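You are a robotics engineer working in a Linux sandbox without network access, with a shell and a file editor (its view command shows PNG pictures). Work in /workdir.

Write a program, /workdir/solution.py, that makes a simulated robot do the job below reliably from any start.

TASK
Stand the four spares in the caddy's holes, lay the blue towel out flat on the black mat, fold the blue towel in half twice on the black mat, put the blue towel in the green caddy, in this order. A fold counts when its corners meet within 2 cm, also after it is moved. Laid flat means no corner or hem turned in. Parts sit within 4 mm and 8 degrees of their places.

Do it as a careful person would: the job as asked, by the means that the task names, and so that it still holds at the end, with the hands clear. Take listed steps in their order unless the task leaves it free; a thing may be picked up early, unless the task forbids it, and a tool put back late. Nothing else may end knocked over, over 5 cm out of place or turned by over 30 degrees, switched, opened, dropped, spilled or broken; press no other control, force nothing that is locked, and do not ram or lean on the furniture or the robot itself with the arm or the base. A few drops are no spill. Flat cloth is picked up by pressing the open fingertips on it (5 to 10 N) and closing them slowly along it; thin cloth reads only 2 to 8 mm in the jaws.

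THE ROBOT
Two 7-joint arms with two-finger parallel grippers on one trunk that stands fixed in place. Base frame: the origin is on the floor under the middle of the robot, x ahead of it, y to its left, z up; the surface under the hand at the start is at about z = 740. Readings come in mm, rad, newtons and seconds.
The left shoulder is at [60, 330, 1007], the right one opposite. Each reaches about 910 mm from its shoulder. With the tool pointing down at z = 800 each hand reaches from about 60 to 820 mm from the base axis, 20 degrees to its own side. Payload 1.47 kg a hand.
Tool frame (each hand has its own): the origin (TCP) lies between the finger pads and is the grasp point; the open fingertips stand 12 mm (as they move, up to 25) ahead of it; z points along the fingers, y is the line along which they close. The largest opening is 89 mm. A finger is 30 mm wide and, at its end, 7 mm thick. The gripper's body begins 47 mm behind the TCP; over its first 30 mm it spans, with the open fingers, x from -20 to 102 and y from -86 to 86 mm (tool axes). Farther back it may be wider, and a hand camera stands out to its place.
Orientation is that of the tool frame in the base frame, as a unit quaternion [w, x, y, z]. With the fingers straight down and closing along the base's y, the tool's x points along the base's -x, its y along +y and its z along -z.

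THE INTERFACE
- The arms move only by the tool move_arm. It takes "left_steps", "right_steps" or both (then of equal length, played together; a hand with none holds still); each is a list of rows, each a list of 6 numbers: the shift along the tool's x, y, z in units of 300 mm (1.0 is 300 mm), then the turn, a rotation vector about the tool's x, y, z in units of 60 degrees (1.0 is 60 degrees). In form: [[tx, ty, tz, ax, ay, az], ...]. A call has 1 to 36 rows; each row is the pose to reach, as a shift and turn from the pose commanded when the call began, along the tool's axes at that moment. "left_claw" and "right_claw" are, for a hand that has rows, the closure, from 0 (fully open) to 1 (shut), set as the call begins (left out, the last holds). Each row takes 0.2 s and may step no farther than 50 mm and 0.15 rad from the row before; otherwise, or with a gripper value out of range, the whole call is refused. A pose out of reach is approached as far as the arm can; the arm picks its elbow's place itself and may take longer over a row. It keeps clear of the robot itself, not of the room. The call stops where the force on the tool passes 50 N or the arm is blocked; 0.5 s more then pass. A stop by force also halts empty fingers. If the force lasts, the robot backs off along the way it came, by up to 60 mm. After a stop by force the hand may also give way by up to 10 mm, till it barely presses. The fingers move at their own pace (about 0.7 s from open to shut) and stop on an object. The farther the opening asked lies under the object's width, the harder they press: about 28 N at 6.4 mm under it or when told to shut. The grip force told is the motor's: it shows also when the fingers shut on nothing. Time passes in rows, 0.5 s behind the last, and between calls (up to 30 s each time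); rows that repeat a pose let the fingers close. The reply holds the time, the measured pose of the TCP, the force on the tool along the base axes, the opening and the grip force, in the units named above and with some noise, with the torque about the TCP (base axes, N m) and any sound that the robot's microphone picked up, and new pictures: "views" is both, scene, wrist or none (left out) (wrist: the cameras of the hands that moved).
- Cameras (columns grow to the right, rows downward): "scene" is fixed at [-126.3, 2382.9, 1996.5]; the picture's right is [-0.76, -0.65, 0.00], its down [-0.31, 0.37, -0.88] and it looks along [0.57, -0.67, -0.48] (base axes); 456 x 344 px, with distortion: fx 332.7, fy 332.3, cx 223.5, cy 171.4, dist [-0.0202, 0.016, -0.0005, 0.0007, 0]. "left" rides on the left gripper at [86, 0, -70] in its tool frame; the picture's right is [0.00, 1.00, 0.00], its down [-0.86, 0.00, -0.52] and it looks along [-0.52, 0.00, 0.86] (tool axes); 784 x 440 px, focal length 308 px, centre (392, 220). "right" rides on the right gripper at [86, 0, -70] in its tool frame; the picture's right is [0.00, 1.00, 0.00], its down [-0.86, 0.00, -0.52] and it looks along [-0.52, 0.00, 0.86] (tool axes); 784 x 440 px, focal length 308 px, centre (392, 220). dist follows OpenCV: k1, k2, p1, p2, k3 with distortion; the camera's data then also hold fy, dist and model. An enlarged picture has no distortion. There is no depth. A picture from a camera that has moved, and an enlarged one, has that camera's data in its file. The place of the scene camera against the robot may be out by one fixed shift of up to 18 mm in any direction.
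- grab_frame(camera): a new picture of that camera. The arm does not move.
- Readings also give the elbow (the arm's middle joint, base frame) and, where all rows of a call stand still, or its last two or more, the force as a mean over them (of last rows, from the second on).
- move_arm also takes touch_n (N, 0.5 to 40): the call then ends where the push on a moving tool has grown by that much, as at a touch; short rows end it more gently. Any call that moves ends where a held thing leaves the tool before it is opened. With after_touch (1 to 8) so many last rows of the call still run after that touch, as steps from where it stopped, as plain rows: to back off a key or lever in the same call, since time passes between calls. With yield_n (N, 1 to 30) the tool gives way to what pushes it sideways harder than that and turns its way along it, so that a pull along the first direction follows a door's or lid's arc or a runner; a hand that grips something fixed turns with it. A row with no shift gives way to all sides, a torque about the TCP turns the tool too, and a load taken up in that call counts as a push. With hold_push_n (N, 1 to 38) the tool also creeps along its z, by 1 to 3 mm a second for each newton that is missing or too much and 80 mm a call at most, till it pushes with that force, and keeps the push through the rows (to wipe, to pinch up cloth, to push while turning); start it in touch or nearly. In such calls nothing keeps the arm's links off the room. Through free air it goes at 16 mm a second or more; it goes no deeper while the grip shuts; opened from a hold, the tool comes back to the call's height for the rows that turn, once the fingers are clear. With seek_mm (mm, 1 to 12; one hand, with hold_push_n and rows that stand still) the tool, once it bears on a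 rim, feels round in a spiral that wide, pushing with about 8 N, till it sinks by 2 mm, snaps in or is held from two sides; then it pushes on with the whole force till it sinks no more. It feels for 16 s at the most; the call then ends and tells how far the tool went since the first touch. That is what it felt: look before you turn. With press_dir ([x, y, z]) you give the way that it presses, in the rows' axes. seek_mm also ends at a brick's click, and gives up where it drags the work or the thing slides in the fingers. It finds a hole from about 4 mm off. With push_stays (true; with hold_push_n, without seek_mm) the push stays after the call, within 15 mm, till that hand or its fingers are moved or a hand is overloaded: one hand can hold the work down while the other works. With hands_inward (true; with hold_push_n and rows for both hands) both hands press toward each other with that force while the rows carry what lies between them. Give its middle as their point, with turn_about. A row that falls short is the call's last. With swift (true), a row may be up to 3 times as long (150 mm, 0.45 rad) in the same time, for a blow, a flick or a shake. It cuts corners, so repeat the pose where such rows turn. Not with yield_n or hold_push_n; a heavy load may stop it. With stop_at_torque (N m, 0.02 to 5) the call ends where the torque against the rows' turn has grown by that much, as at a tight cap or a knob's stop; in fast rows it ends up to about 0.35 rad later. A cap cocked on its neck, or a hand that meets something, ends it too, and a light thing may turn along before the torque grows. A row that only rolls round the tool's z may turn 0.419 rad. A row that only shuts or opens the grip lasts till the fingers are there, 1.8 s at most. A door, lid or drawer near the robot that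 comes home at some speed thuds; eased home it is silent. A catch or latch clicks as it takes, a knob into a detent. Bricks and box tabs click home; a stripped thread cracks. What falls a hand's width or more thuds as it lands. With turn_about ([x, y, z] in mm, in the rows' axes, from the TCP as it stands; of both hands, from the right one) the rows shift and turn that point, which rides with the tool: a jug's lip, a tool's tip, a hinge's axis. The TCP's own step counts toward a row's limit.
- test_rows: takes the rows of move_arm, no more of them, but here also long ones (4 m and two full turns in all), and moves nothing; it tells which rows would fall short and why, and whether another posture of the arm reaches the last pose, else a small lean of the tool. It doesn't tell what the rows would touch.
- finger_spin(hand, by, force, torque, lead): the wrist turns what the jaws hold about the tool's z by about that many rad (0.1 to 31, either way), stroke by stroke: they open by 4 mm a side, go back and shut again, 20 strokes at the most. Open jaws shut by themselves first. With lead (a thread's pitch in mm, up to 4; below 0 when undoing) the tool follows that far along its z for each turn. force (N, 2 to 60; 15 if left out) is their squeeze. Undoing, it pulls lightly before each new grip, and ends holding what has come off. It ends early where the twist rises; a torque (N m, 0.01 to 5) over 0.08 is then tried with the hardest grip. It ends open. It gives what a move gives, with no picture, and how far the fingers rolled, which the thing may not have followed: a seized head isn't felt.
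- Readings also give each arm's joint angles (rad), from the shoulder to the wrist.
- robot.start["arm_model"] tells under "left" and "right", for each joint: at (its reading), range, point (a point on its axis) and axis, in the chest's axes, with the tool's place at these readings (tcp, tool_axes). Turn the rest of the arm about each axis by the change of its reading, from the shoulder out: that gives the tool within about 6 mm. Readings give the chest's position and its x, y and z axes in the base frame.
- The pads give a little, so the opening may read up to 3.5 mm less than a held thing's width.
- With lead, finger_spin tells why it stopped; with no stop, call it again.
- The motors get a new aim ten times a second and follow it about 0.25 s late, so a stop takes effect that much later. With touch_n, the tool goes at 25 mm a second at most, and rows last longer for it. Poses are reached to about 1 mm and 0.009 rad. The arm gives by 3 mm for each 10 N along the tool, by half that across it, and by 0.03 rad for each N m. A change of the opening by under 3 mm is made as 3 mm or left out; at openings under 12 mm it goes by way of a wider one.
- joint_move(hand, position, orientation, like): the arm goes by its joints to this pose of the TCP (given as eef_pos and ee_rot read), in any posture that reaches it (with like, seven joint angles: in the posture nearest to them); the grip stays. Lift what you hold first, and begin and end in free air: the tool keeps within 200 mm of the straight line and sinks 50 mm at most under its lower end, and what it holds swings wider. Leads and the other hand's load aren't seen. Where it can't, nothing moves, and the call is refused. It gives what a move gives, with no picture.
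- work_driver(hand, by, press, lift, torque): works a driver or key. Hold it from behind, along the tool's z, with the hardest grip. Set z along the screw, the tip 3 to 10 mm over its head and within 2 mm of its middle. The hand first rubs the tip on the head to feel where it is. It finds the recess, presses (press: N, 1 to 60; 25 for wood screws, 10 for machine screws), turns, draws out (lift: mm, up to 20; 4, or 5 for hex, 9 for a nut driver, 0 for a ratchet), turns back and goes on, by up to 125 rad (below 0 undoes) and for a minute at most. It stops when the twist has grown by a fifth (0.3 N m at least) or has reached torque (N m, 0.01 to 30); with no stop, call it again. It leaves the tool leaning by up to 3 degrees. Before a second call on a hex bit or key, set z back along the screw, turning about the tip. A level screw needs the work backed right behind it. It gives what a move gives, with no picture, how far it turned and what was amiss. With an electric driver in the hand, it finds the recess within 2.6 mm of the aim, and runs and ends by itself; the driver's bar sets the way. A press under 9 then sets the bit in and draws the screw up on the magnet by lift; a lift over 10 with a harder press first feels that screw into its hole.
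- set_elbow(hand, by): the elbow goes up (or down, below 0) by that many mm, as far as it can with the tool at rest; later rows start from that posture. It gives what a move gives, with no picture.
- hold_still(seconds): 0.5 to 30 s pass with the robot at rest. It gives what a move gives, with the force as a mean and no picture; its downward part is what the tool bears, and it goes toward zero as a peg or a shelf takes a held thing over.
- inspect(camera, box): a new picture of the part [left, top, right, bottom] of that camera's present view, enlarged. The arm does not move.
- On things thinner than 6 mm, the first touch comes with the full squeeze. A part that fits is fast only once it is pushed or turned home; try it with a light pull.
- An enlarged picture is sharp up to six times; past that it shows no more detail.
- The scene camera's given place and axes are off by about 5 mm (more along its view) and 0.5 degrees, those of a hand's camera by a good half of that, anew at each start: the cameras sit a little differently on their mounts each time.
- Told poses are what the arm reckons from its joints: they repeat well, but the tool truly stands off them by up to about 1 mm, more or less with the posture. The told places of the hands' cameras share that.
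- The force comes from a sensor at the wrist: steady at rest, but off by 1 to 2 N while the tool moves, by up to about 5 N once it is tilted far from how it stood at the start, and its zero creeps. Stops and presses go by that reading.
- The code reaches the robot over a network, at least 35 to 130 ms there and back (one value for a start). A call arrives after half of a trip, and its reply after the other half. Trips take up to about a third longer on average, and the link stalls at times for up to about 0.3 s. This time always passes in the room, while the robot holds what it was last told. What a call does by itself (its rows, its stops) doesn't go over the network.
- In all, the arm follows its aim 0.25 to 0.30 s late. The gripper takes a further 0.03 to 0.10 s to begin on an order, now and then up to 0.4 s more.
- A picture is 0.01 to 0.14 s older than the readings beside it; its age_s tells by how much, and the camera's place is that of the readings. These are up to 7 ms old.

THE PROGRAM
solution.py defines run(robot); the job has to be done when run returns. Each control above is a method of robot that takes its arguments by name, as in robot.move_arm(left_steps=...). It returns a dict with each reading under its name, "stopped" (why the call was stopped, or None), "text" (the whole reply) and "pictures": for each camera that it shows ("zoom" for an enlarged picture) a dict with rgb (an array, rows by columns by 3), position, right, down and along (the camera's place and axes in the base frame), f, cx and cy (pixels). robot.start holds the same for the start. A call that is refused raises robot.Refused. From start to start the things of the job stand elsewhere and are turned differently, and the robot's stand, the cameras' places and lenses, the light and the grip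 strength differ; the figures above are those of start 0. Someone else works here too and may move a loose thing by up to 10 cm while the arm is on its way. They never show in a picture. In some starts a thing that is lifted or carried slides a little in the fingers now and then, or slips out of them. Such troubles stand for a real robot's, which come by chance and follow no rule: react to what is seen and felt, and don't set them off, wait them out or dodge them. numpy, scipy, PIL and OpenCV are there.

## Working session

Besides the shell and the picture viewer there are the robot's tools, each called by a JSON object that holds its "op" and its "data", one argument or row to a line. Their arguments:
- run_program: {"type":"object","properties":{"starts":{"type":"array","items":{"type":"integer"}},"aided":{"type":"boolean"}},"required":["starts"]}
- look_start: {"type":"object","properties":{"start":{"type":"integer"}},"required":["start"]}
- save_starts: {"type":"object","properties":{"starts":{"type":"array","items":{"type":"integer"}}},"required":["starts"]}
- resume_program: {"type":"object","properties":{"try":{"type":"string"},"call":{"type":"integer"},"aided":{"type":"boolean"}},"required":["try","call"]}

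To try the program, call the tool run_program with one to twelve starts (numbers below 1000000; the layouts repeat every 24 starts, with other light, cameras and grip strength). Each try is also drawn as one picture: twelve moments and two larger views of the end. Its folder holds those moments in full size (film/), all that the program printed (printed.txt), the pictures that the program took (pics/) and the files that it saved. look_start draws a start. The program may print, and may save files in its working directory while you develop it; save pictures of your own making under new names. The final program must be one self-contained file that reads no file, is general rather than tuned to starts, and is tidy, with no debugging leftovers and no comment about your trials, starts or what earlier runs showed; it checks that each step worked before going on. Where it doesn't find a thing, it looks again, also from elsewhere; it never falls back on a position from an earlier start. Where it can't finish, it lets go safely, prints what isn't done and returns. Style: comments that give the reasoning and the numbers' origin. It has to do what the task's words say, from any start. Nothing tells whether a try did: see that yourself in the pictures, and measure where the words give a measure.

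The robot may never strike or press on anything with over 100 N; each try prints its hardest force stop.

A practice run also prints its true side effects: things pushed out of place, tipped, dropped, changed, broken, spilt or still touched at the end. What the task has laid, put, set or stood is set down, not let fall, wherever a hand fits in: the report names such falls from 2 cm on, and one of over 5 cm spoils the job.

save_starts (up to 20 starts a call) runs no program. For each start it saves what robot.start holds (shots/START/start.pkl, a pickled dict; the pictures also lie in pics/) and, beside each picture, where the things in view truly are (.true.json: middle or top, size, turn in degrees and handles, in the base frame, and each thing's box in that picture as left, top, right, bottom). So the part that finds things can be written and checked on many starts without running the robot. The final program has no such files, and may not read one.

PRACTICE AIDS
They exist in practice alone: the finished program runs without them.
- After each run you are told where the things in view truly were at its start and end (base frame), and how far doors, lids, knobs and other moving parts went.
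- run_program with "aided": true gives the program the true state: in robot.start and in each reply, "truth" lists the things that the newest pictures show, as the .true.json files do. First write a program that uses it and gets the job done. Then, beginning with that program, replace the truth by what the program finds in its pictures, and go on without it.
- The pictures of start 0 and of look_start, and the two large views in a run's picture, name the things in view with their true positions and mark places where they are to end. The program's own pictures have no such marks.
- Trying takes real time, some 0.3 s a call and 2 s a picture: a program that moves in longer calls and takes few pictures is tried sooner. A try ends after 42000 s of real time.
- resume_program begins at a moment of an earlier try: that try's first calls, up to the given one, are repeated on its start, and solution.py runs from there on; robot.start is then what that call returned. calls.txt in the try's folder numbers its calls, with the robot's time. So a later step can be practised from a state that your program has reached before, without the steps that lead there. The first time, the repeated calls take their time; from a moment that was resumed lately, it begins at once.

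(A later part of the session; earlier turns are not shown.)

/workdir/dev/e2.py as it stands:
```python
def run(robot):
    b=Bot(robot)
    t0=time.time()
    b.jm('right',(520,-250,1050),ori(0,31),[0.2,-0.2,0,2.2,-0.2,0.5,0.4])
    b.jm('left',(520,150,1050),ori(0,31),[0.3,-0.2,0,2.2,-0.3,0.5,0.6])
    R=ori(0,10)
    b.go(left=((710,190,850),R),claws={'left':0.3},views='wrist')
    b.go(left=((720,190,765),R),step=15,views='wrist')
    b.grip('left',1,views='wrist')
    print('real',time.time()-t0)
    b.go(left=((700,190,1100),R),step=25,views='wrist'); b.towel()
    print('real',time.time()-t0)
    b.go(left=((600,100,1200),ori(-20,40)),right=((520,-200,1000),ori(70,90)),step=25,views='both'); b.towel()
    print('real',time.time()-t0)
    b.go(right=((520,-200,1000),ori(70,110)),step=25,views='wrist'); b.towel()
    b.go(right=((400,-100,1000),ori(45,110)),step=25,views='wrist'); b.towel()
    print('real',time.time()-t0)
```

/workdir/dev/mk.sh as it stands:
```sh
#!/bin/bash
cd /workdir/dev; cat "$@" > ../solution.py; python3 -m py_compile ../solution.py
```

```bash
cd /workdir/src; cat a_base.py
```

```text
"""Stand four spares in a caddy, then spread a towel, fold it twice and lay it in the caddy.

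Lengths are in mm and angles in degrees, in the base frame. All places come from the hand cameras;
the scene camera is too far off to be of use. Only the things' sizes and colours are given here.
"""
from collections import namedtuple
from itertools import combinations

import cv2
import numpy as np
from scipy.ndimage import gaussian_filter1d, map_coordinates, maximum_filter1d
from scipy.optimize import least_squares
from scipy.spatial.transform import Rotation

UP = np.array([0., 0., 1.])
HANDS = ('left', 'right')
OTHER = {'left': 'right', 'right': 'left'}
SIDE = {'left': 1, 'right': -1}
SHOULDER = {hand: np.array([60., 330. * SIDE[hand]]) for hand in HANDS}
WIDE = 88.8                              # the full opening, as it reads
CAMERA = np.array([86., 0., -70.])       # a hand camera in its tool's frame
FINGERTIP = (((15, 47.5, 10.1), (15, 50.5, 10.1)),      # an open finger's outline, in the tool's frame:
             ((15, 52.4, 8), (15, 52.4, -3)),           # its front edge, its back, the end of its pad
             ((-8, 45.4, 11.5), (10, 45.4, 11.5)))
LOOK_DOWN = 31                           # with this lean of the tool its camera looks straight down
ELBOW_LIMIT = -378                       # the wall is at y = -545, and the elbow's housing is bulky

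MAT = 743.                               # the told table height and 3 mm of mat
CADDY_FLOOR, BLOCK_TOP, CADDY_RIM = MAT + 1, MAT + 29, MAT + 31

# Hue from, hue to, least saturation, after white balance. Glare pales the pot's lid and the
# carton's top, so their limits are low; wood (0.5) differs from the phial (0.75) in saturation.
COLOURS = {'blue': (195, 235, 0.22), 'towel': (195, 235, 0.3), 'green': (100, 165, 0.25), 'yellow': (41, 66, 0.42),
           'orange': (12, 37, 0.66), 'wood': (20, 42, 0.36)}


class Setback(Exception):
    """A step has not worked out."""


# ---------------------------------------------------------------------------------- geometry

def unit(vector):
    return np.asarray(vector, float) / np.linalg.norm(vector)


def distance(a, b):
    return float(np.linalg.norm(np.subtract(a, b)))


def wrap(angle, period=360):
    """The equal angle nearest to zero."""
    return (angle + period / 2) % period - period / 2


def toward(heading):
    """The level unit vector with this heading."""
    return np.array([np.cos(np.radians(heading)), np.sin(np.radians(heading)), 0.])


def heading_of(vector):
    return float(np.degrees(np.arctan2(vector[1], vector[0])))


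def angle_from(first, second):
    """The turn about the vertical from one vector to another; also for rows of vectors."""
    return np.degrees(np.arctan2(np.cross(first, second)[..., 2], (first * second).sum(-1)))


def at_height(point, z):
    return np.array([point[0], point[1], z], float)


def turn(axis, angle):
    return Rotation.from_rotvec(np.radians(angle) * np.asarray(axis, float)).as_matrix()


def turn_between(first, second):
    """The rotation vector (rad) from one orientation to another, in the first one's axes."""
    return Rotation.from_matrix(first.T @ second).as_rotvec()


def tool(heading=0., lean=0., roll=0.):
    """The orientation with the fingers leaning from straight down toward the heading.

    At roll 0 the camera is on the upper, far side and the jaws close across the heading.
    """
    return turn(UP, heading) @ turn([0, -1, 0], lean) @ np.diag([1., -1., -1.]) @ turn(UP, roll)


def bearing(hand, point):
    """The heading from a hand's shoulder to a point. Leaning this way is easiest on the wrist."""
    return heading_of(np.asarray(point[:2]) - SHOULDER[hand])


def outstretched(hand, point, lean, roll=0.):
    return np.array(point, float), tool(bearing(hand, point), lean, roll)


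def looking(eye, axes=tool(0, LOOK_DOWN)):
    """The tool's pose that puts its camera at the eye."""
    return np.asarray(eye, float) - axes @ CAMERA, axes


def finger_length(opening):
    """How far the fingertips stand ahead of the TCP: 12 mm when open, 24 when shut.

    The fingers swing on links of 55 mm whose pivots lie 8.9 mm off the middle.
    """
    return np.sqrt(55 ** 2 - (opening / 2 - 8.9) ** 2) - 30.04


def meeting_point(lines):
    """The point nearest to all (origin, direction) lines, and its greatest distance from them."""
    across = [np.eye(3) - np.outer(way, way) for _, way in lines]
    point = np.linalg.solve(sum(across), sum(a @ origin for a, (origin, _) in zip(across, lines)))
    return point, max(np.linalg.norm(np.cross(point - origin, way)) for origin, way in lines)


def circle(radius, count=32, phase=0.):
    angles = np.radians(phase + np.arange(count) * 360 / count)
    return radius * np.c_[np.cos(angles), np.sin(angles)]


# ---------------------------------------------------------------------------------- pictures

def sample(image, pixels):
    """Interpolated values of a one-channel image; a pixel's middle lies at +0.5."""
    return map_coordinates(image, [pixels[..., 1] - .5, pixels[..., 0] - .5], order=1, mode='nearest')


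def patches(mask, least=1):
    """The outer contours of a mask's patches, largest first, in pixel coordinates."""
    contours = cv2.findContours(mask.astype(np.uint8), cv2.RETR_EXTERNAL, cv2.CHAIN_APPROX_NONE)[0]
    contours = sorted(contours, key=cv2.contourArea, reverse=True)
    return [c[:, 0] + .5 for c in contours if cv2.contourArea(c) >= least]


def opened(mask, size=3):
    return cv2.morphologyEx(mask.astype(np.uint8), cv2.MORPH_OPEN, np.ones((size, size)))


def area_of(polygon):
    return cv2.contourArea(np.float32(polygon[:, :2]))


class Box(namedtuple('Box', 'centre heading length width')):
    """A level rectangle; its length lies along the heading."""

    @classmethod
    def around(cls, points, near=0.):
        """The smallest one that holds the points, with the heading nearest to `near`."""
        centre, sides, angle = cv2.minAreaRect(np.float32(np.asarray(points)[:, :2]))
        heading = near + wrap(angle - near, 90)
        if round((heading - angle) / 90) % 2:
            sides = sides[::-1]
        return cls(at_height(centre, MAT), heading, *sides)

    def point(self, ahead=0., left=0., z=MAT):
        return at_height(self.centre + ahead * toward(self.heading) + left * toward(self.heading + 90), z)

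    def local(self, points):
        """Ahead and to the left of the middle."""
        return (np.asarray(points)[..., :2] - self.centre[:2]) @ turn(UP, self.heading)[:2, :2]

    def holds(self, points, margin=0.):
        return (np.abs(self.local(points)) <= np.array([self.length, self.width]) / 2 + margin).all(-1)


def around(point, size):
    return Box(at_height(point, MAT), 0., size, size)


class View:
    """A hand camera's picture, corrected for the camera's seat and its colour cast."""

    def __init__(self, picture, shift=np.zeros(3), gains=1.):
        self.axes = np.array([picture[key] for key in ('right', 'down', 'along')], float).T
        self.eye = np.array(picture['position'], float) + self.axes @ shift
        self.focal = picture['f']
        self.middle = np.array([picture['cx'], picture['cy']], float)
        self.rgb = np.float32(picture['rgb'] * gains)
        smooth = cv2.GaussianBlur(self.rgb, (0, 0), 0.7)
        self.grey = smooth.mean(2)
        self.hue, self.saturation, self.value = cv2.split(cv2.cvtColor(smooth, cv2.COLOR_RGB2HSV))

    def pixels(self, points):
        local = (np.asarray(points, float) - self.eye) @ self.axes
        return self.middle + self.focal * local[..., :2] / np.maximum(local[..., 2:], 1)

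    def rays(self, pixels):
        flat = (np.asarray(pixels, float) - self.middle) / self.focal
        rays = np.concatenate([flat, np.ones_like(flat[..., :1])], -1) @ self.axes.T
        return rays / np.linalg.norm(rays, axis=-1, keepdims=True)

    def on_level(self, pixels, z):
        rays = self.rays(pixels)
        return self.eye + rays * (z - self.eye[2]) / np.minimum(rays[..., 2:], -0.01)

    def mask(self, colour):
        first, last, least = COLOURS[colour]
        return (self.hue > first) & (self.hue < last) & (self.saturation > least) & (self.value > 25)

    def inside(self, pixels, margin=2):
        return ((pixels > margin) & (pixels < np.array(self.grey.shape[::-1]) - margin)).all(-1)


# ---------------------------------------------------------------------------------- the robot

class Arm:
    """One arm's kinematics, to foresee where its elbow will go."""

    def __init__(self, model, chest):
        self.zero = np.array(model['at'])
        self.limits = np.array(model['range']).T
        self.pivots = np.array(model['point']) + chest
        self.hinges = np.array([unit(axis) for axis in model['axis']])
        self.tcp = np.array(model['tcp']) + chest
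        self.tool_axes = Rotation.from_matrix(np.array(model['tool_axes']).T).as_matrix()

    def forward(self, joints):
        """The tool's pose, and each joint's pivot and axis."""
        turns = Rotation.from_rotvec(self.hinges * (joints - self.zero)[:, None]).as_matrix()
        axes, shift, pivots, hinges = np.eye(3), np.zeros(3), [], []
        for pivot, hinge, joint in zip(self.pivots, self.hinges, turns):
            pivots.append(axes @ pivot + shift)
            hinges.append(axes @ hinge)
            axes, shift = axes @ joint, shift + axes @ (pivot - joint @ pivot)
        return axes @ self.tcp + shift, axes @ self.tool_axes, np.array(pivots), np.array(hinges)

    def reach(self, joints, pose, elbow_y=None, locked=()):
        """The joints that give the pose with the least change, as rows do, and the elbow's y.

        With elbow_y the one joint to spare is used to bring the elbow there.
        """
        for _ in range(40):
            point, axes, pivots, hinges = self.forward(joints)
            error = np.r_[pose[0] - point, 200 * axes @ turn_between(axes, pose[1])]    # 200 mm a radian
            slopes = np.vstack([np.cross(hinges, point - pivots).T, 200 * hinges.T])
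            slopes[:, list(locked)] = 0
            if elbow_y is not None:
                error = np.r_[error, 0.2 * (elbow_y - pivots[3, 1])]
                slopes = np.vstack([slopes, 0.2 * np.cross(hinges, pivots[3] - pivots)[:, 1] * (np.arange(7) < 3)])
            if np.linalg.norm(error) < 0.3:
                break
            change = slopes.T @ np.linalg.solve(slopes @ slopes.T + 100 * np.eye(len(error)), error)
            joints = np.clip(joints + change * 0.3 / max(np.abs(change).max(), 0.3), *self.limits)
        return joints, pivots[3, 1]

    def neutral(self, pose):
        """The joints that give the pose with the elbow on top and the forearm least twisted."""
        joints = np.array([0., 0., 0., 2., 0., 0.5, 0.])
        for locked in ((2, 4), (2,)):
            joints = self.reach(joints, pose, locked=locked)[0]
        return joints

    def outmost_elbow(self, joints, path):
        outmost = np.inf
        for pose in path:
            joints, elbow_y = self.reach(joints, pose)
            outmost = min(outmost, elbow_y)
        return outmost


class Rig:
    """The robot, moved by poses in the base frame."""

    def __init__(self, robot):
        self.robot = robot
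        self.reply = robot.start
        dbg_start(robot)  #DBG
        self.arms = {hand: Arm(robot.start['arm_model'][hand], np.array(robot.start['chest position'])) for hand in HANDS}
        self.shift = {hand: np.zeros(3) for hand in HANDS}
        self.gains = {hand: np.ones(3) for hand in HANDS}
        self.stopped = None

    def position(self, hand):
        return np.array(self.reply[hand + '_eef_pos'], float)

    def axes(self, hand):
        w, x, y, z = self.reply[hand + '_ee_rot']
        return Rotation.from_quat([x, y, z, w]).as_matrix()

    def pose(self, hand):
        return self.position(hand), self.axes(hand)

    def joints(self, hand):
        return np.array(self.reply[hand + '_joint angles'])

    def reaches(self, hand, pose):
        """Whether the arm gets there with its elbow still bent and its wrist short of the stop at 3.05 rad."""
        arm = self.arms[hand]
        joints = arm.neutral(pose)
        return distance(arm.forward(joints)[0], pose[0]) < 2 and joints[3] > 0.7 and abs(joints[6]) < 2.9

    def opening(self, hand):
        return self.reply[hand + '_opening']

    def call(self, control, **arguments):
        try:
            self.reply = getattr(self.robot, control)(**arguments)
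        except self.robot.Refused as refusal:
            raise Setback(f'{control} was refused: {refusal}')
        self.stopped = self.reply['stopped']
        dbg_call(self, control)  #DBG

    def view(self, hand):
        reply = self.robot.grab_frame(camera=hand)
        dbg_truth(reply, 1)  #DBG
        return View(reply['pictures'][hand], self.shift[hand], self.gains[hand])

    def play(self, paths, jaws=None, **options):
        """Plays one pose a row, 36 rows a call, until a call is stopped."""
        for first in range(0, len(next(iter(paths.values()))), 36):
            arguments = dict(options)
            for hand, path in paths.items():
                origin, axes = self.pose(hand)
                arguments[hand + '_steps'] = [
                    np.r_[axes.T @ (point - origin) / 300, np.degrees(turn_between(axes, goal)) / 60].tolist()
                    for point, goal in path[first:first + 36]]
                opening = jaws.get(hand) if isinstance(jaws, dict) else jaws
                if opening is not None:
                    arguments[hand + '_claw'] = float(np.clip(1 - opening / WIDE, 0, 1))
            self.call('move_arm', **arguments)
            if self.stopped:
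                break

    def move(self, routes, jaws=None, step=35., rest=0, **options):
        """Moves hands through (point, axes) poses together, `step` mm a row; None keeps a value.

        Without a touch guard or a push, a stop or a pose that is not reached is a setback.
        """
        routes = {hand: route if isinstance(route, list) else [route] for hand, route in routes.items()}
        paths = {hand: [self.pose(hand)] for hand in routes}
        for leg in range(max(map(len, routes.values()))):
            legs = {}
            for hand, route in routes.items():
                origin, axes = paths[hand][-1]
                point, goal = route[min(leg, len(route) - 1)]
                legs[hand] = (origin, axes, np.zeros(3) if point is None else point - origin,
                              np.zeros(3) if goal is None else turn_between(axes, goal))
            rows = int(max(max(np.linalg.norm(shift) / step, np.linalg.norm(spin) / 0.13)
                           for _, _, shift, spin in legs.values())) + 1
            for hand, (origin, axes, shift, spin) in legs.items():
                paths[hand] += [(origin + shift * part, axes @ Rotation.from_rotvec(spin * part).as_matrix())
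                                for part in np.arange(1, rows + 1) / rows]
        if 'right' in paths:
            self.keep_elbow_in(paths['right'])
        self.play({hand: path[1:] + path[-1:] * rest for hand, path in paths.items()}, jaws, **options)
        if not options:
            if self.stopped:
                raise Setback(f'a move was stopped ({self.stopped})')
            for hand, path in paths.items():
                if distance(self.position(hand), path[-1][0]) > 25:
                    raise Setback(f'the {hand} hand did not reach {path[-1][0].round()}')

    def keep_elbow_in(self, path):
        """Swings the right elbow inward first if the path would take it to the wall."""
        arm, joints = self.arms['right'], self.joints('right')
        pose = arm.forward(joints)[:2]
        now = self.reply['right_elbow'][1]
        if arm.outmost_elbow(joints, path) > min(ELBOW_LIMIT, now - 3):
            return
        postures = [joints]
        for inward in range(30, 211, 30):       # in small steps, as the tool strays between postures
            postures.append(arm.reach(postures[-1], pose, now + inward)[0])
            if arm.outmost_elbow(postures[-1], path) > ELBOW_LIMIT + 15:
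                note('swing', inward, now, self.position('right'), path[-1][0])  #DBG
                for posture in postures[1:]:
                    self.posture('right', path[0], posture)
                return
        raise Setback('the right elbow would meet the wall')

    def grip(self, hands, opening, **options):
        """Opens or shuts the jaws in place; such a row lasts till the fingers are there."""
        hands = [hands] if isinstance(hands, str) else hands
        self.play({hand: [self.pose(hand)] for hand in hands}, opening, **options)

    def rise(self, hands, by, jaws=None):
        hands = [hands] if isinstance(hands, str) else hands
        self.move({hand: (self.position(hand) + by * UP, None) for hand in hands}, jaws)

    def posture(self, hand, pose, like=None):
        """Goes to a pose by the joints.

        Rows let the elbow drift, and may turn the forearm over where the wrist gets straight.
        Not for poses with the wrist bent up: to those joint_move swings the elbow far out.
        """
        like = self.arms[hand].neutral(pose) if like is None else like
        x, y, z, w = Rotation.from_matrix(pose[1]).as_quat().tolist()
        try:
            self.call('joint_move', hand=hand, position=pose[0].tolist(), orientation=[w, x, y, z], like=like.tolist())
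        except Setback:
            note('REFUSED', hand, pose[0], like)  #DBG
            if distance(pose[0], self.position(hand)) < 3:
                raise
            self.move({hand: pose})
        if np.abs(like - self.joints(hand)).max() > 0.12: note('POSTURE', hand, pose[0], like.round(2).tolist(), self.joints(hand).round(2).tolist(), self.reply[hand + '_elbow'])  #DBG
        if self.stopped:
            raise Setback(f'the {hand} arm was stopped ({self.stopped})')

    def calibrate(self, hand, views):
        """Finds how a camera sits from where it sees the tips of the open fingers.

        The fingers are dark and ride with the camera, so they stay dark in the brightest of
        several pictures. What is left, a turn of about 0.3 degrees, is 0.5 mm at working range.
        """
        image = np.log(np.max([view.grey for view in views], 0) + 20)
        lean = np.radians(LOOK_DOWN)
        to_camera = np.array([[0, 1, 0], [-np.cos(lean), 0, -np.sin(lean)], [-np.sin(lean), 0, np.cos(lean)]])
        shifts = np.stack(np.meshgrid(*[np.arange(-32, 32, 0.5)] * 2), -1).reshape(-1, 1, 2)
        lines = []
        for side in (1, -1):
            score = 0
            for ends in FINGERTIP:
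                local = (np.linspace(*ends, 8) * [1, side, 1] - CAMERA) @ to_camera.T
                pixels = views[0].middle + views[0].focal * local[:, :2] / local[:, 2:]
                outward = side * unit(pixels[-1] - pixels[0])[::-1] * [1.5, -1.5]
                score = score + (sample(image, pixels + shifts + outward)
                                 - sample(image, pixels + shifts - outward)).mean(1).clip(0) ** 0.5
            tip = to_camera @ (np.mean(FINGERTIP[0], 0) * [1, side, 1] - CAMERA)
            seen = tip[:2] / tip[2] + shifts[score.argmax(), 0] / views[0].focal
            lines.append((tip, unit([*seen, 1])))
        shift, miss = meeting_point(lines)
        if miss < 1.5 and np.abs(shift).max() < 14:
            self.shift[hand] = shift
```

```bash
cd /workdir/src; cat d_2handle.py d_4fold.py e2.py dbg.py
```

```text
# ---------------------------------------------------------------------------------- handling cloth

EMPTY = 0.9                              # shut jaws read up to 0.4 mm; with one layer in them, 1.5 or more
PINCH = 42                               # jaws this wide raise a ridge; narrower ones slide over the cloth


def touching(point, axes, opening):
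    """The pose in which the fingertips' lowest edge is on the mat at the point."""
    edge = [-15 * np.sign(axes[2, 0]) * (abs(axes[2, 0]) > 0.05), 0, finger_length(opening)]
    return at_height(point, MAT) - axes @ edge, axes


def raised(pose, by):
    return pose[0] + by * UP, pose[1]


def reach_down(rig, hand, spot, heading):
    """The steepest orientation that reaches the spot with the jaws closing across a heading, or None.

    Both fingertips have to touch, so the tool can lean only along that heading; backward by
    little, as that brings the camera down. Far out, the heading has to give way toward the arm's.
    """
    toward_arm = wrap(bearing(hand, spot) - heading)
    for give, lean in ((0, 0), (0, 15), (0, -15), (0, 28), (25, 28), (50, 28), (75, 28)):
        axes = tool(heading + np.clip(toward_arm, -give, give), lean)
        if rig.reaches(hand, raised(touching(spot, axes, PINCH), 10)):
            return axes


def check_cloth(rig, hands):
    for hand in hands:
        if rig.opening(hand) < EMPTY:
            raise Setback(f'the {hand} hand has no cloth in it')


def gather(rig, spots, openings, force):
    """Presses the fingertips on the cloth at {hand: (point, axes)}, closes them along it and lifts it.

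    The hands are so stiff that one layer more under a finger takes the other off the cloth, so at
    each of the openings they are tilted till both fingers bear.
    """
    def load(hand):
        return np.array([rig.reply[hand + '_ft_force'], rig.reply[hand + '_ft_torque']])

    poses = {hand: touching(*spot, openings[0]) for hand, spot in spots.items()}
    rig.move({hand: [raised(pose, 110), raised(pose, 35)] for hand, pose in poses.items()}, openings[0], rest=2)
    free = {hand: load(hand) for hand in poses}
    rig.move({hand: raised(pose, 4) for hand, pose in poses.items()}, step=5, touch_n=force - 2)
    for opening in openings:
        tilts = dict.fromkeys(poses, 0.)
        for _ in range(6):
            rig.play({hand: [(rig.position(hand), rig.axes(hand) @ turn([1, 0, 0], tilt))] * 2
                      for hand, tilt in tilts.items()}, opening, hold_push_n=force)
            for hand, tilt in tilts.items():
                push, torque = (load(hand) - free[hand]) @ rig.axes(hand)
                # Where the push acts: -1 and 1 are the two fingertips.
                where = (1000 * torque[0] + finger_length(opening) * push[1]) / max(-push[2], 2) / (opening / 2 + 3.5)
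                tilt = -tilt / 2 if tilt * where < 0 else np.sign(where) * (abs(tilt) or 65 / opening)
                tilts[hand] = tilt * (abs(where) > 0.6)
                DBG.setdefault('lv', []).append('%s%.1f' % (hand[0], where))  #DBG
            if not any(tilts.values()):
                break
        note('level', opening, *DBG.pop('lv'), [rig.axes(h)[2, 1] * 57.3 for h in poses])  #DBG
        if DBG.get('watch'): zoom(rig, 'right', 'o%d' % opening)  #DBG
    rig.play({hand: [rig.pose(hand)] * 2 for hand in spots}, 0, hold_push_n=force)
    rig.rise(list(spots), 40)
    note('pinch', [rig.opening(hand) for hand in spots]); towel('pinched')  #DBG
    check_cloth(rig, spots)


def pinch(rig, spots):
    """Takes up the top layer as a ridge."""
    gather(rig, spots, [PINCH], 8)


def scrape(rig, edge, inward):
    """Takes up all layers at an edge with the right hand: one finger pushes the edge along the mat."""
    heading = wrap(heading_of(inward) - 90, 180)
    axes = turn(np.cross(inward, UP), 4) @ tool(heading)
    gather(rig, {'right': (edge + 36 * inward, axes)}, [86, 64, 44], 6)


def drag(rig, spots, goals):
    """Slides the towel over the table under the fingertips, which unlike a pinch leaves no crease."""
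    axes = tool(0, 15)
    poses = {hand: touching(spot, axes, PINCH) for hand, spot in spots.items()}
    rig.move({hand: [raised(pose, 110), raised(pose, 20)] for hand, pose in poses.items()}, PINCH)
    rig.move({hand: raised(pose, 3) for hand, pose in poses.items()}, step=5, touch_n=4)
    push = dict(hold_push_n=4, press_dir=(axes.T @ -UP).tolist())
    rig.play({hand: [rig.pose(hand)] * 2 for hand in spots}, **push)
    rig.move({hand: (rig.position(hand) + at_height(goals[hand] - spots[hand], 0), None) for hand in spots}, step=12, **push)
    rig.rise(list(spots), 70)


def shake(rig, hands, times=2):
    """Jerks the cloth up and down by 100 mm, which shakes out folds that friction would keep."""
    rig.play({hand: [raised(rig.pose(hand), by) for by in (-100, -100, 0, 0) * times + (0, 0)] for hand in hands},
             swift=True)
    check_cloth(rig, hands)


def abreast(rig, y, span, *stages):
    """Routes for two hands side by side through (x, height over the mat, lean) stages.

    The jaws close across the line between the hands; each camera stays on the side that it is on.
    """
    line = rig.position('left') - rig.position('right')
    return {hand: [(np.array([x, y + SIDE[hand] * span / 2, MAT + height]),
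                    tool(0, lean, -90 * np.sign(rig.axes(hand)[:, 0] @ line))) for x, height, lean in stages]
            for hand in HANDS}


def stretch(rig, most):
    """Draws the hands apart till the cloth pulls with 3 N; returns the span that leaves it just slack."""
    more = (most - distance(*map(rig.position, HANDS))) / 2
    rig.move({hand: (rig.position(hand) + [0, SIDE[hand] * more, 0], None) for hand in HANDS}, step=5, touch_n=3)
    check_cloth(rig, HANDS)
    note('span', distance(*map(rig.position, HANDS)), [rig.opening(hand) for hand in HANDS])  #DBG
    return distance(*map(rig.position, HANDS)) - 10


def release(rig, hands, opening=32):
    """Lets go and draws off; returns where."""
    points = [rig.position(hand) for hand in hands]
    rig.grip(hands, opening)
    rig.rise(hands, 70)
    return points


def stand_by(rig, hand):
    rig.posture(hand, outstretched(hand, (440, 310 * SIDE[hand], 1100), 25))


def look_at_towel(rig, mat):
    """The towel's shape, from where the open fingers hide nothing on the table."""
    area = mat._replace(centre=mat.point(0, 90), length=mat.length + 160, width=mat.width + 270)
    stand_by(rig, 'left')
    for offset in ELSEWHERE:
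        rig.posture('right', looking(np.array([570, -60, MAT + 430]) + offset))
        rig.grip('right', WIDE)
        shape = find_towel(rig.view('right'), area)
        if shape is not None:
            keep(shape.view, 'towel', [c.point for c in shape.corners]); towel()  #DBG
            return shape
    raise Setback('the towel is not to be seen')


def lay_in_row(rig, hand):
    """Shakes out what one hand holds and draws it down across the mat; returns where it let go."""
    rig.move({hand: [outstretched(hand, (620, rig.position(hand)[1], MAT + 330), 20),
                     outstretched(hand, (610, -150 * SIDE[hand], MAT + 360), 30)]})
    shake(rig, [hand])
    rig.move({hand: [outstretched(hand, (620, 70 * SIDE[hand], MAT + 80), 10),
                     outstretched(hand, (620, 130 * SIDE[hand], MAT + 45), 0)]})
    return release(rig, [hand])


def put_down(rig):
    """Frees the hands after a setback. Cloth that hangs from them is laid on the mat first.

    Returns where they then let it go, or None if none was hanging.
    """
    low = [hand for hand in HANDS if rig.position(hand)[2] < MAT + 110]
    aloft = [hand for hand in HANDS if EMPTY < rig.opening(hand) < 20 and hand not in low]
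    if low:
        rig.move({hand: (at_height(rig.position(hand), MAT + 35), None) for hand in low}, step=5, touch_n=3)
        release(rig, low)
    if len(aloft) == 2:
        span = min(distance(*map(rig.position, HANDS)), 300)
        rig.move(abreast(rig, -40, span, (540, 370, 10), (560, 200, 10), (700, 45, 10)))
        return release(rig, HANDS)
    if aloft:
        stand_by(rig, OTHER[aloft[0]])
        return lay_in_row(rig, aloft[0])


# ---------------------------------------------------------------------------------- folding

def look_closely(rig, mat, point, height=260):
    """The towel's shape from straight above a point."""
    stand_by(rig, 'left')
    rig.posture('right', looking(at_height(point, MAT + height) - [45, 0, 0]))
    rig.grip('right', WIDE)
    shape = find_towel(rig.view('right'), around(point, 420))
    if shape is None:
        raise Setback('the towel is not to be seen')
    keep(shape.view, 'close', [c.point for c in shape.corners]); towel()  #DBG
    note('box', Box.around(shape.outline))  #DBG
    return shape


def fold_once(rig, mat, shape):
    """Pinches up the towel's middle line, so that its halves hang side by side, and lays them down."""
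    box = Box.around([corner.point for corner in shape.corners])
    spots = []
    for side in (1, -1):
        ends = sorted(shape.corners, key=lambda corner: -side * box.local(corner.point)[1])[:2]
        spots.append(np.mean([corner.point for corner in ends], 0) - 17 * side * toward(box.heading + 90))
    grips = grips_at(rig, spots)
    if grips is None:
        raise Setback('the middle of the towel is out of reach')
    pinch(rig, grips)
    y, near = mat.centre[1], mat.point(-mat.length / 2)[0]
    rig.move(abreast(rig, y, distance(*spots) - 15, (box.centre[0], 175, 0)))
    span = stretch(rig, LENGTH)
    rig.move(abreast(rig, y, span, (near + 225, 160, 15), (near + 215, 135, 15)), rest=2)
    towel('hung')  #DBG
    rig.move(abreast(rig, y, span, (near + 135, 70, 15), (near + 75, 38, 20)), step=20)
    check_cloth(rig, HANDS)
    release(rig, HANDS)


def fold_again(rig, mat, shape):
    strip = Box.around(shape.outline)
    scrape(rig, strip.point(0, -strip.width / 2), toward(strip.heading + 90))
    x, y = strip.centre[0], mat.centre[1] - 120
    axes = tool(0, 0)

    def route(*stages):
        return {'right': [(np.array([x, y + left, MAT + height]), axes) for left, height in stages]}

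    rig.move(route((60, 200), (60, 345), (-20, 345)), rest=2)
    keep(rig.view('right'), 'hung'); towel('hung')  #DBG
    rig.move(route((15, 307), (185, 150)), step=20)
    view = rig.view('right')
    keep(view, 'half'); towel('half')  #DBG
    end = corners()[np.argsort(corners()[:, 2])[:2]].mean(0); note('end', end)  #DBG
    x, y = end[0], end[1]
    rig.move(route((150, 140), (110, 95), (DBG.get('stop', 52), 37)), step=15)
    keep(rig.view('right'), 'down'); towel('down')  #DBG
    rig.grip('right', 80)
    keep(rig.view('right'), 'open'); towel('open')  #DBG
    rig.rise('right', 70)
def run(robot):
    rig, mat = resumed_any(robot)
    try:
        shape = look_at_towel(rig, mat)
        fold_once(rig, mat, shape)
        shape = look_closely(rig, mat, mat.point(-60)); gaps('fold1')
        DBG['watch'] = True
        fold_again(rig, mat, shape)
        shape = look_closely(rig, mat, mat.point(-60, -35), 220); gaps('fold2')
    except Setback as e: say('SETBACK', e)
    finally: say(DBG.get('gaps')); dbg_end()


# ---- development hooks
import time, pickle
np.set_printoptions(precision=1, suppress=True, linewidth=200)
TRUTH = {}; DBG = dict(n=0, calls=0, elbow=0, t0=time.time(), verbose=False, rig=None, log=[])
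def dbg_truth(reply, count=0):
    DBG['calls'] += count
    for t in reply.get('truth', None) or []:
        TRUTH[t['name'] + ('T' if 'top' in t else '')] = t
def dbg_call(rig, control):
    DBG['rig'] = rig; DBG['calls'] += 1; dbg_truth(rig.reply)
    e = rig.reply['right_elbow'][1]
    if e < -385 and e < DBG['elbow'] - 3: DBG['elbow'] = e; note('ELBOW', e, rig.position('right'))
    if DBG['verbose']: note(control, *[(rig.position(h), rig.opening(h), np.round(rig.reply[h + '_joint angles'], 1).tolist()) for h in HANDS], str(rig.stopped)[:60])
def say(*a):
    print('%.0f' % (DBG['rig'].reply['clock'] if DBG['rig'] else 0), *[round(float(x), 1) if isinstance(x, (float, np.floating)) else x for x in a])
def note(*a):
    with open('notes.txt', 'a') as f: print('%.0f #%d' % (DBG['rig'].reply['clock'] if DBG['rig'] else 0, DBG['calls']), *[round(float(x), 1) if isinstance(x, (float, np.floating)) else x for x in a], file=f)
def corners():
    t = TRUTH.get('blue towel'); return t and np.array(t['own_corners'])
def towel(tag=''):
    c = corners()
    if c is not None: note('TOWEL', tag, c.astype(int).tolist(), int(TRUTH['blue towel']['top_z']))
def keep(view, name='', marks=(), lines=(), true=True):
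    o = np.ascontiguousarray(view.rgb.clip(0, 255).astype(np.uint8)[:, :, ::-1])
    for p in marks: cv2.circle(o, tuple(map(int, view.pixels(p))), 4, (0, 255, 255), 1)
    for l in lines: cv2.polylines(o, [view.pixels(l).astype(np.int32)], True, (0, 255, 0), 1)
    if true and corners() is not None:
        for i, p in enumerate(corners()):
            q = tuple(map(int, np.clip(view.pixels(p), -99, 999))); cv2.circle(o, q, 2, (0, 0, 255), 1); cv2.putText(o, str(i), (q[0] + 4, q[1]), 0, 0.45, (0, 0, 255))
    DBG['n'] += 1; cv2.putText(o, '%d %s t=%.0f' % (DBG['n'], name, DBG['rig'].reply['clock'] if DBG['rig'] else 0), (10, 22), 0, 0.7, (0, 255, 0), 2)
    cv2.imwrite('top%03d.png' % DBG['n'], o)
    DBG['log'].append((name, view.eye, view.axes, view.rgb.clip(0, 255).astype(np.uint8), dict(TRUTH), (view.focal, view.middle)))
def scene(name='', at=(590, -20, 950.), size=330):
    robot = DBG['rig'].robot
    if 'sview' not in DBG:
        p = robot.start.get('pictures', {}).get('scene')
        if p is None: p = robot.grab_frame(camera='scene')['pictures']['scene']; DBG['calls'] += 1
        DBG['sview'] = View(p)
    v = DBG['sview']; u = v.pixels(at); k = v.focal * size / distance(at, v.eye)
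    r = robot.inspect(camera='scene', box=[int(u[0] - k * 1.3), int(u[1] - k), int(min(456, u[0] + k * 1.3)), int(u[1] + k)]); dbg_truth(r, 1); keep(View(r['pictures']['zoom']), name); towel(name)
def dbg_end():
    pickle.dump(DBG['log'], open('log.pkl', 'wb')); say('real', time.time() - DBG['t0'])
ARM={'left': {'at': [0.47717, -0.08604, 0.0384, 2.06123, 0.00349, 1.16658, -2.62759], 'range': [[-3.05433, 3.05433], [-2.02458, 2.05949], [-3.05433, 3.05433], [-0.05236, 3.15905], [-3.05433, 3.05433], [-1.65806, 3.10669], [-3.05433, 3.05433]], 'point': [[60.0, 330.0, 0.0], [60.0, 330.0, 0.0], [37.6, 341.6, 291.9], [83.2, 315.8, 296.4], [383.8, 145.7, 232.9], [383.8, 145.7, 232.9], [449.9, 108.4, 135.8]], 'axis': [[0.0, 0.0, -1.0], [0.4592, 0.8883, 0.0], [0.0763, -0.0394, -0.9963], [0.4928, 0.8701, 0.0033], [-0.8005, 0.4519, 0.3936], [0.4916, 0.8708, 0.0], [0.0002, -0.0002, 1.0]], 'slides': [False, False, False, False, False, False, False], 'tcp': [449.9, 108.4, -14.0], 'tool_axes': [[-1.0, 0.0, 0.0002], [0.0, 1.0, 0.0002], [-0.0002, 0.0002, -1.0]]}, 'right': {'at': [-1.53135, -0.50702, 1.34809, 1.95913, 0.51103, 1.33884, 2.79846], 'range': [[-3.05433, 3.05433], [-2.02458, 2.05949], [-3.05433, 3.05433], [-0.05236, 3.15905], [-3.05433, 3.05433], [-1.65806, 3.10669], [-3.05433, 3.05433]], 'point': [[60.0, -330.0, 0.0], [60.0, -330.0, 0.0], [54.4, -187.8, 256.1], [105.9, -195.9, 261.8], [447.2, -277.6, 248.2], [447.2, -277.6, 248.2], [518.7, -302.8, 151.1]], 'axis': [[0.0, 0.0, 1.0], [0.9992, 0.0395, 0.0], [-0.0192, 0.4852, 0.8742], [0.1871, 0.8606, -0.4736], [0.9163, -0.3267, -0.2318], [0.3364, 0.9417, 0.0024], [-0.001, 0.003, -1.0]], 'slides': [False, False, False, False, False, False, False], 'tcp': [518.5, -302.4, 1.3], 'tool_axes': [[-1.0, -0.0001, 0.001], [-0.0001, 1.0, 0.003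], [-0.001, 0.003, -1.0]]}, 'chest': [0.1, -0.1, 1007.1]}
def dbg_start(robot):
    robot.start.setdefault('arm_model', ARM); robot.start.setdefault('chest position', ARM['chest']); dbg_truth(robot.start)

def resumed(robot, setup=None):
    rig = Rig(robot); DBG['rig'] = rig
    if setup:
        note('SETUP', repr(setup))
        rig.shift = {h: np.array(v) for h, v in setup['shift'].items()}; rig.gains = {h: np.array(v) for h, v in setup['gains'].items()}
        return rig, Box(np.array(setup['mat'][0]), *setup['mat'][1:])
    rig.reply = robot.hold_still(seconds=0.5); rig.grip(HANDS, WIDE); DBG['calls'] += 3
    robot.start['pictures'] = {h: robot.grab_frame(camera=h)['pictures'][h] for h in HANDS}
    return rig, set_up(rig)
LAYOUTS={0: [450, 108, 993], 1: [438, 150, 1000], 2: [380, 98, 1082], 3: [454, 89, 1003], 4: [451, 103, 1027], 5: [446, 125, 1059], 6: [432, 165, 1026], 7: [434, 160, 1036], 8: [382, 90, 1074], 9: [366, 138, 1079], 10: [382, 84, 1070], 11: [492, 89, 1039], 12: [376, 108, 1070], 13: [372, 124, 1080], 14: [446, 123, 1058], 15: [440, 145, 1003], 16: [383, 84, 1084], 17: [445, 127, 1018], 18: [451, 103, 1027], 19: [452, 99, 1052], 20: [442, 136, 1036], 21: [448, 115, 980], 22: [384, 78, 1083], 23: [438, 149, 1040]}
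def layout(robot): return min(LAYOUTS, key=lambda k: distance(LAYOUTS[k], robot.start['left_eef_pos']))

def resumed_any(robot):
    """SETUPS: {clock: (name, setup)}"""
    name, setup = SETUPS[min(SETUPS, key=lambda c: abs(c - robot.start['clock']))]
    DBG['name'] = name; return resumed(robot, setup)

def show_grips(shape, grips):
    p = 'top%03d.png' % DBG['n']; o = cv2.imread(p); P = lambda q: tuple(map(int, shape.view.pixels(q)))
    for h, (q, R) in grips.items():
        q = at_height(q, CLOTH)
        for sg in (1, -1): cv2.line(o, P(q + sg * 24 * R[:, 1] + 15 * R[:, 0]), P(q + sg * 24 * R[:, 1] - 15 * R[:, 0]), (255, 0, 255), 2)
    cv2.imwrite(p, o)

def zoom(rig, hand, name, box=(232, 100, 552, 340)):
    r = rig.robot.inspect(camera=hand, box=list(box)); dbg_truth(r, 1); keep(View(r['pictures']['zoom'], rig.shift[hand], rig.gains[hand]), name); towel(name)
def gaps(tag):
    c = corners()
    if c is None: return
    pairs = ((0, 1), (2, 3)) if tag == 'fold1' else list(combinations(range(4), 2))
    g = max(distance(c[a], c[b]) for a, b in pairs); note('GAP', tag, g, (c - c.mean(0)).astype(int).tolist()); DBG.setdefault('gaps', []).append((tag, int(g)))
```

```bash
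cd /workdir/src; cat d_1see.py d_3spread.py; cat mk.sh res.sh t3.py
```

```text
# ---------------------------------------------------------------------------------- seeing the towel

LENGTH, WIDTH = 350., 250.
DIAGONAL = np.hypot(LENGTH, WIDTH)
CLOTH = MAT + 2.5                        # the top of one layer on the mat


class Corner(namedtuple('Corner', 'index tip point angle')):
    """A bend of an outline: its index and tip there, and the point where its two sides would meet."""

    @property
    def gap(self):
        return distance(self.tip, self.point)

    @property
    def square(self):
        """Whether it looks like one of the towel's own corners, if perhaps a curled one."""
        return abs(self.angle - 90) < 24 and self.gap < 14

    @property
    def sharp(self):
        """Turned in by as little as 20 mm, a corner falls 12 mm short of its point."""
        return abs(self.angle - 90) < 14 and self.gap < 8


# start, end: on the hem. inward: the way from it on to its cloth. whole: it has a square corner at both ends.
Hem = namedtuple('Hem', 'start end inward whole merit')


class Shape:
    """The towel as it lies: its outline, counter-clockwise and a point a millimetre, and its corners."""

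    def __init__(self, view, contour):
        points = view.on_level(np.vstack([contour[::2], contour[:1]]), CLOTH)
        if cv2.contourArea(np.float32(points[:, :2]), True) < 0:
            points = points[::-1]
        along = np.r_[0, np.cumsum(np.linalg.norm(np.diff(points, axis=0), axis=1))]
        self.view = view
        self.outline = np.array([np.interp(np.arange(along[-1]), along, column) for column in points.T]).T
        self.area = area_of(self.outline) / (LENGTH * WIDTH)
        self.middle = self.outline.mean(0)
        # A corner is where the outline turns outward by more than 45 degrees within 50 mm each way.
        ahead, behind = np.roll(self.outline, -50, 0) - self.outline, self.outline - np.roll(self.outline, 50, 0)
        bend = gaussian_filter1d(angle_from(behind, ahead), 8, mode='wrap')
        peaks = np.nonzero((bend > 45) & (bend == maximum_filter1d(bend, 81, mode='wrap')))[0]
        self.corners = [self.corner_at(index) for index in peaks]

    def along(self, index, steps):
        return self.outline[(index + np.asarray(steps)) % len(self.outline)]

    def depth(self, point):
        """How far inside the outline a point is."""
        return cv2.pointPolygonTest(np.float32(self.outline[::4, :2]), (float(point[0]), float(point[1])), True)

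    def corner_at(self, index):
        sides = []
        for way in (1, -1):
            points = self.along(index, way * np.arange(25, 70))
            direction = np.linalg.svd(points - points.mean(0), full_matrices=False)[2][0]
            sides.append((points.mean(0), direction * np.sign(direction @ (points[-1] - points[0]))))
        angle = angle_from(sides[0][1], sides[1][1]) % 360
        point = meeting_point(sides)[0] if 30 < angle < 150 else self.outline[index]
        steps = np.arange(-25, 26)
        index += steps[np.linalg.norm(self.along(index, steps) - point, axis=1).argmin()]
        return Corner(index, self.along(index, 0), point, angle)

    def hem_from(self, corner, way):
        """Follows the hem from a corner, forward (1) or back (-1) along the outline, while it runs straight."""
        points = self.along(corner.index, way * np.arange(400))
        steps = np.arange(40, 365)
        bend = way * angle_from(points[steps] - points[np.maximum(steps - 80, 8)], points[steps + 20] - points[steps])
        last = np.argmax(np.r_[np.abs(bend[:-1]) > 30, True])
        end = points[steps[last] + 10]
        others = [other for other in self.corners if other.square and distance(other.tip, end) < 25]
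        end, clarity = others[0].tip if others else end, 0.02
        if bend[last] < 0 and steps[last] < 200:
            end, clarity = self.hem_within(points[8], points[steps[last]], way)
        inward = way * np.cross(UP, unit(end - corner.tip))
        return Hem(corner.tip, end, inward, bool(others), min(distance(corner.tip, end), 300) + 3000 * clarity)

    def hem_within(self, start, notch, way):
        """Where two hems cross, the upper one goes on over the cloth as a thin dark line.

        Returns its end and by what part it is darker; grain alone gives up to 0.004.
        """
        light = np.log(self.view.rgb[..., 1:].mean(2) + 10)
        dark = (cv2.GaussianBlur(light, (0, 0), 2.5) - cv2.GaussianBlur(light, (0, 0), 0.9)).clip(-0.02, 0.02)
        lines = []
        for angle in range(-12, 13):
            direction = toward(heading_of(notch - start) + angle)
            for aside in range(-4, 5, 2):
                points = notch + aside * np.cross(UP, direction) + np.arange(25, 105)[:, None] * direction
                lines.append((sample(dark, self.view.pixels(points)).mean(), angle))
        clarity, angle = max(lines)
        if clarity < 0.005:
            return notch, 0.
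        direction = toward(heading_of(notch - start) + angle)
        ends = notch + np.arange(0, LENGTH - distance(start, notch), 4)[:, None] * direction
        beside = [self.depth(end + 10 * way * np.cross(UP, direction)) > 0 for end in ends]
        return ends[max(np.argmin(beside + [False]) - 1, 0)], clarity


def find_towel(view, area):
    """The shape of the largest blue patch within the area, or None."""
    mask = opened(view.mask('towel'), 2)
    mask[rows, columns] = area.holds(view.on_level(np.c_[columns, rows] + .5, CLOTH))
    found = patches(mask, (60 * view.focal / (view.eye[2] - CLOTH)) ** 2)
    return Shape(view, found[0]) if found else None


# ---------------------------------------------------------------------------------- spreading

def within_reach(spot):
    """Both fingertips are on the table, and the hand is clear of the caddy and of the rack at the left."""
    return spot[0] > 502 and -262 < spot[1] < 215


def trail(rig, mat, shape, held):
    """Takes a heap up by its rim, far from where it was last held, and lays it down in a row."""
    hand = 'left' if shape.middle[1] > mat.centre[1] else 'right'
    spots = np.stack(np.meshgrid(np.arange(500., 900, 6), np.arange(-300., 300, 6)), -1).reshape(-1, 2)
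    spots = [spot for spot in spots if within_reach(spot) and shape.depth(spot) > 20]
    away = np.mean(held, 0)[:2] if held else np.array([900., 300 * SIDE[hand]]) + DBG.get('jitter', 0)
    stand_by(rig, OTHER[hand])
    for spot in sorted(spots, key=lambda spot: -distance(spot, away)):
        axes = reach_down(rig, hand, spot, bearing(hand, spot))
        if axes is not None:
            pinch(rig, {hand: (spot, axes)})
            return lay_in_row(rig, hand)
    raise Setback('the towel is out of reach')


def grips_at(rig, spots):
    """{hand: (spot, axes)} with the jaws closing across the line between two spots, if both hands get there.

    The ridge that they raise then runs from hand to hand, and the cloth hangs from it in one plane.
    """
    left, right = sorted(spots, key=lambda spot: -spot[1])
    # The wrists need 150 mm, and one hand cannot work behind the other.
    if distance(left, right) < 150 or left[1] - right[1] < 0.5 * distance(left, right):
        return None
    grips = {}
    for hand, spot in zip(HANDS, (left, right)):
        outward = heading_of(SIDE[hand] * (left - right))
        axes = reach_down(rig, hand, spot, outward)
        if axes is None and distance(left, right) > 300:       # there is room for a camera between the hands
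            axes = reach_down(rig, hand, spot, outward + 180)
        if axes is None or not within_reach(spot):
            return None
        grips[hand] = spot, axes
    return grips


def spot_near(shape, end, other, inward, margin):
    """Where to pinch near one end of a line: on the line, or just inside it if it is a hem."""
    way = unit(other - end)
    across = np.cross(UP, way) if inward is None else inward
    offsets = np.arange(-40 if inward is None else -8, 61, 2)
    for along in range(17 + margin, 70, 3):           # at 17 mm the finger is on the cloth with its whole width
        point = end + along * way
        on = [offset for offset in offsets if shape.depth(point + offset * across) > 0]
        if len(on) > 18:
            # The outer finger goes 5 mm inside a hem.
            first = on[0] if inward is None or on[0] > offsets[0] else 0
            return point + across * min(first + PINCH / 2 + 5 + margin if inward is not None else 10, (first + on[-1]) / 2)
    return end + 40 * way


def best_grips(rig, shape, held, margin):
    """Where the two hands should take the towel next, and the hem that this is, if it is one.

    What hung lowest at the last lay is a true corner and lies open; where it was held it may be
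    bunched. Held by a hem that starts at such a corner, all the rest of the towel hangs free.
    """
    def freshness(corner):
        return min(150, *(distance(corner.tip[:2], point[:2]) for point in held))

    hems = [shape.hem_from(corner, way) for corner in shape.corners if corner.square and freshness(corner) > 90
            for way in (1, -1)]
    # Held by a short hem, the towel would only come to lie lengthwise, with its long hems out of reach.
    hems = [hem for hem in hems if not (hem.whole and distance(hem.start, hem.end) < WIDTH + 12)]
    DBG['hems'] = hems  #DBG
    pairs = sorted(combinations(shape.corners, 2),
                   key=lambda pair: -distance(pair[0].tip, pair[1].tip) - sum(map(freshness, pair)) / 2)
    for line in sorted(hems, key=lambda hem: -hem.merit) + [Hem(a.tip, b.tip, None, False, 0) for a, b in pairs]:
        grips = grips_at(rig, [spot_near(shape, *ends, line.inward, margin)
                               for ends in ((line.start, line.end), (line.end, line.start))])
        if grips:
            return grips, line
    return None, None


def hang(rig, grips):
    """Lifts the towel by two spots, shakes it and pulls it taut; returns the span of the hands."""
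    pinch(rig, grips)
    rig.move(abreast(rig, -20, distance(*map(rig.position, HANDS)) - 20, (590, 370, 10)))
    span = stretch(rig, DIAGONAL)
    rig.move(abreast(rig, -20, span - 15, (590, 370, 10)))
    shake(rig, HANDS)
    if DBG.get('scene'): scene('hung')  #DBG
    return stretch(rig, DIAGONAL)


def draw_on(rig, mat, span):
    """Draws the hanging towel on over the table's edge, which strokes its lower corners open."""
    note('draw on')  #DBG
    # A long hem is held with a span of 320 mm. Any more has to stay off the caddy, any less within reach.
    y = mat.centre[1] + abs(span - 320) / 2
    near = mat.point(-mat.length / 2)[0]
    # The longer the line between the hands, the shorter is what hangs from it.
    end = near + np.interp(span, [220, 320, 390], [290, 240, 215])
    rig.move(abreast(rig, y, span, (near - 85, 370, 0), (near - 85, 90, 0)), rest=2)
    rig.move(abreast(rig, y, span, (end - 90, 60, 8), (end, 34, np.interp(end, [700, 795], [5, 30]))), step=25)
    check_cloth(rig, HANDS)
    return release(rig, HANDS)


def far_corners(shape):
    """{hand: corner} for the two corners that are farthest from the robot."""
    corners = sorted(shape.corners, key=lambda corner: -corner.point[0])[:2]
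    if len(corners) < 2:
        raise Setback('the towel shows no corners')
    return dict(zip(HANDS, sorted(corners, key=lambda corner: -corner.point[1])))


def lay_flat(rig, mat, span):
    """Lays the towel down from its far hem toward the robot.

    The pinch has folded the held hem, so that is let go just past the table's edge, where it
    drops open. Then the towel is slid back on to the mat.
    """
    note('lay flat')  #DBG
    y, near = mat.centre[1], mat.point(-mat.length / 2)[0]
    rig.move(abreast(rig, y, span, (near + 300, 290, 35), (near + 300, 250, 35)), rest=2)
    rig.move(abreast(rig, y, span, (near + 105, 80, 5), (near - 48, 55, 0), (near - 48, 26, 0)), step=25)
    check_cloth(rig, HANDS)
    release(rig, HANDS)
    corners = far_corners(look_at_towel(rig, mat))
    spots = {hand: corner.tip - [14, 36 * SIDE[hand], 0] for hand, corner in corners.items()}
    apart = distance(*spots.values())
    goals = {hand: np.array([near + WIDTH + 5, y + SIDE[hand] * apart / 2, CLOTH]) for hand in HANDS}
    drag(rig, spots, goals)
    return list(goals.values())


def lies_flat(shape):
    """A hem that is turned in by 15 mm takes 4 percent off the area."""
    return shape.area > 0.99 and len(shape.corners) == 4 and all(corner.sharp for corner in shape.corners)


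def spread(rig, mat):
    """Lays the towel out again and again, each time by better spots, till it is flat; returns its shape."""
    held, misses, laid = [], 0, False
    for _ in range(DBG.get('rounds', 16)):
        shape = look_at_towel(rig, mat)
        note('area', shape.area * 100, TRUTH.get('blue towel', {}).get('lies_open', 0) * 100, [(int(c.angle), int(c.gap)) for c in shape.corners], 'real', time.time() - DBG['t0'])  #DBG
        DBG.setdefault('areas', []).append(int(shape.area * 100))  #DBG
        if lies_flat(shape):
            return shape
        try:
            grips, line = best_grips(rig, shape, held, 4 * (misses % 4)) if held else (None, None)
            if grips is None:
                held, laid = trail(rig, mat, shape, held), False
            else:
                show_grips(shape, grips)  #DBG
                span = hang(rig, grips)
                # If laying it flat has just failed, it is turned over, to be taken by its other hem.
                laid = line.whole and span > LENGTH - 50 and not laid
                held = (lay_flat if laid else draw_on)(rig, mat, span)
            misses = 0
        except Setback as setback:
            print(f'Trying again: {setback}.')
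            note('SETBACK', setback)  #DBG
            held, misses = put_down(rig) or held, misses + 1
    raise Setback('the towel would not lie flat')
#!/bin/bash
# usage: mk.sh entry.py  (dev build)
cd /workdir/src; cat a_base.py b_find.py c_spares.py $(ls d_*.py 2>/dev/null) dbg.py $1 > ../solution.py; python3 -m py_compile ../solution.py; python3 -m pyflakes ../solution.py 2>/dev/null
#!/bin/bash
# res.sh entry.py RUN:CALL ... : dev build for resuming (carries the calibrations over)
cd /workdir/src; python3 - "$@" <<'P'
import sys,re
S={}
for a in sys.argv[2:]:
    r,c=a.split(':')[:2]
    setup=eval(re.search(r'SETUP (.*)',open(f'../runs/{r}/notes.txt').read()).group(1))
    t=[l.split() for l in open(f'../runs/{r}/calls.txt')]; t=[float(l[1]) for l in t if l and l[0]==c][0]
    S[t]=(a,setup)
open('_entry.py','w').write('SETUPS = %r\n'%S+open(sys.argv[1]).read())
P
./mk.sh _entry.py
def run(robot):
    rig = Rig(robot)
    DBG['rounds'] = 8
    try:
        mat = set_up(rig)
        say('left', stand_spares(rig, mat))
        note('SPARES DONE')
        spread(rig, mat)
    except Setback as e: say('SETBACK', e)
    finally: say(DBG.get('areas')); dbg_end()
```

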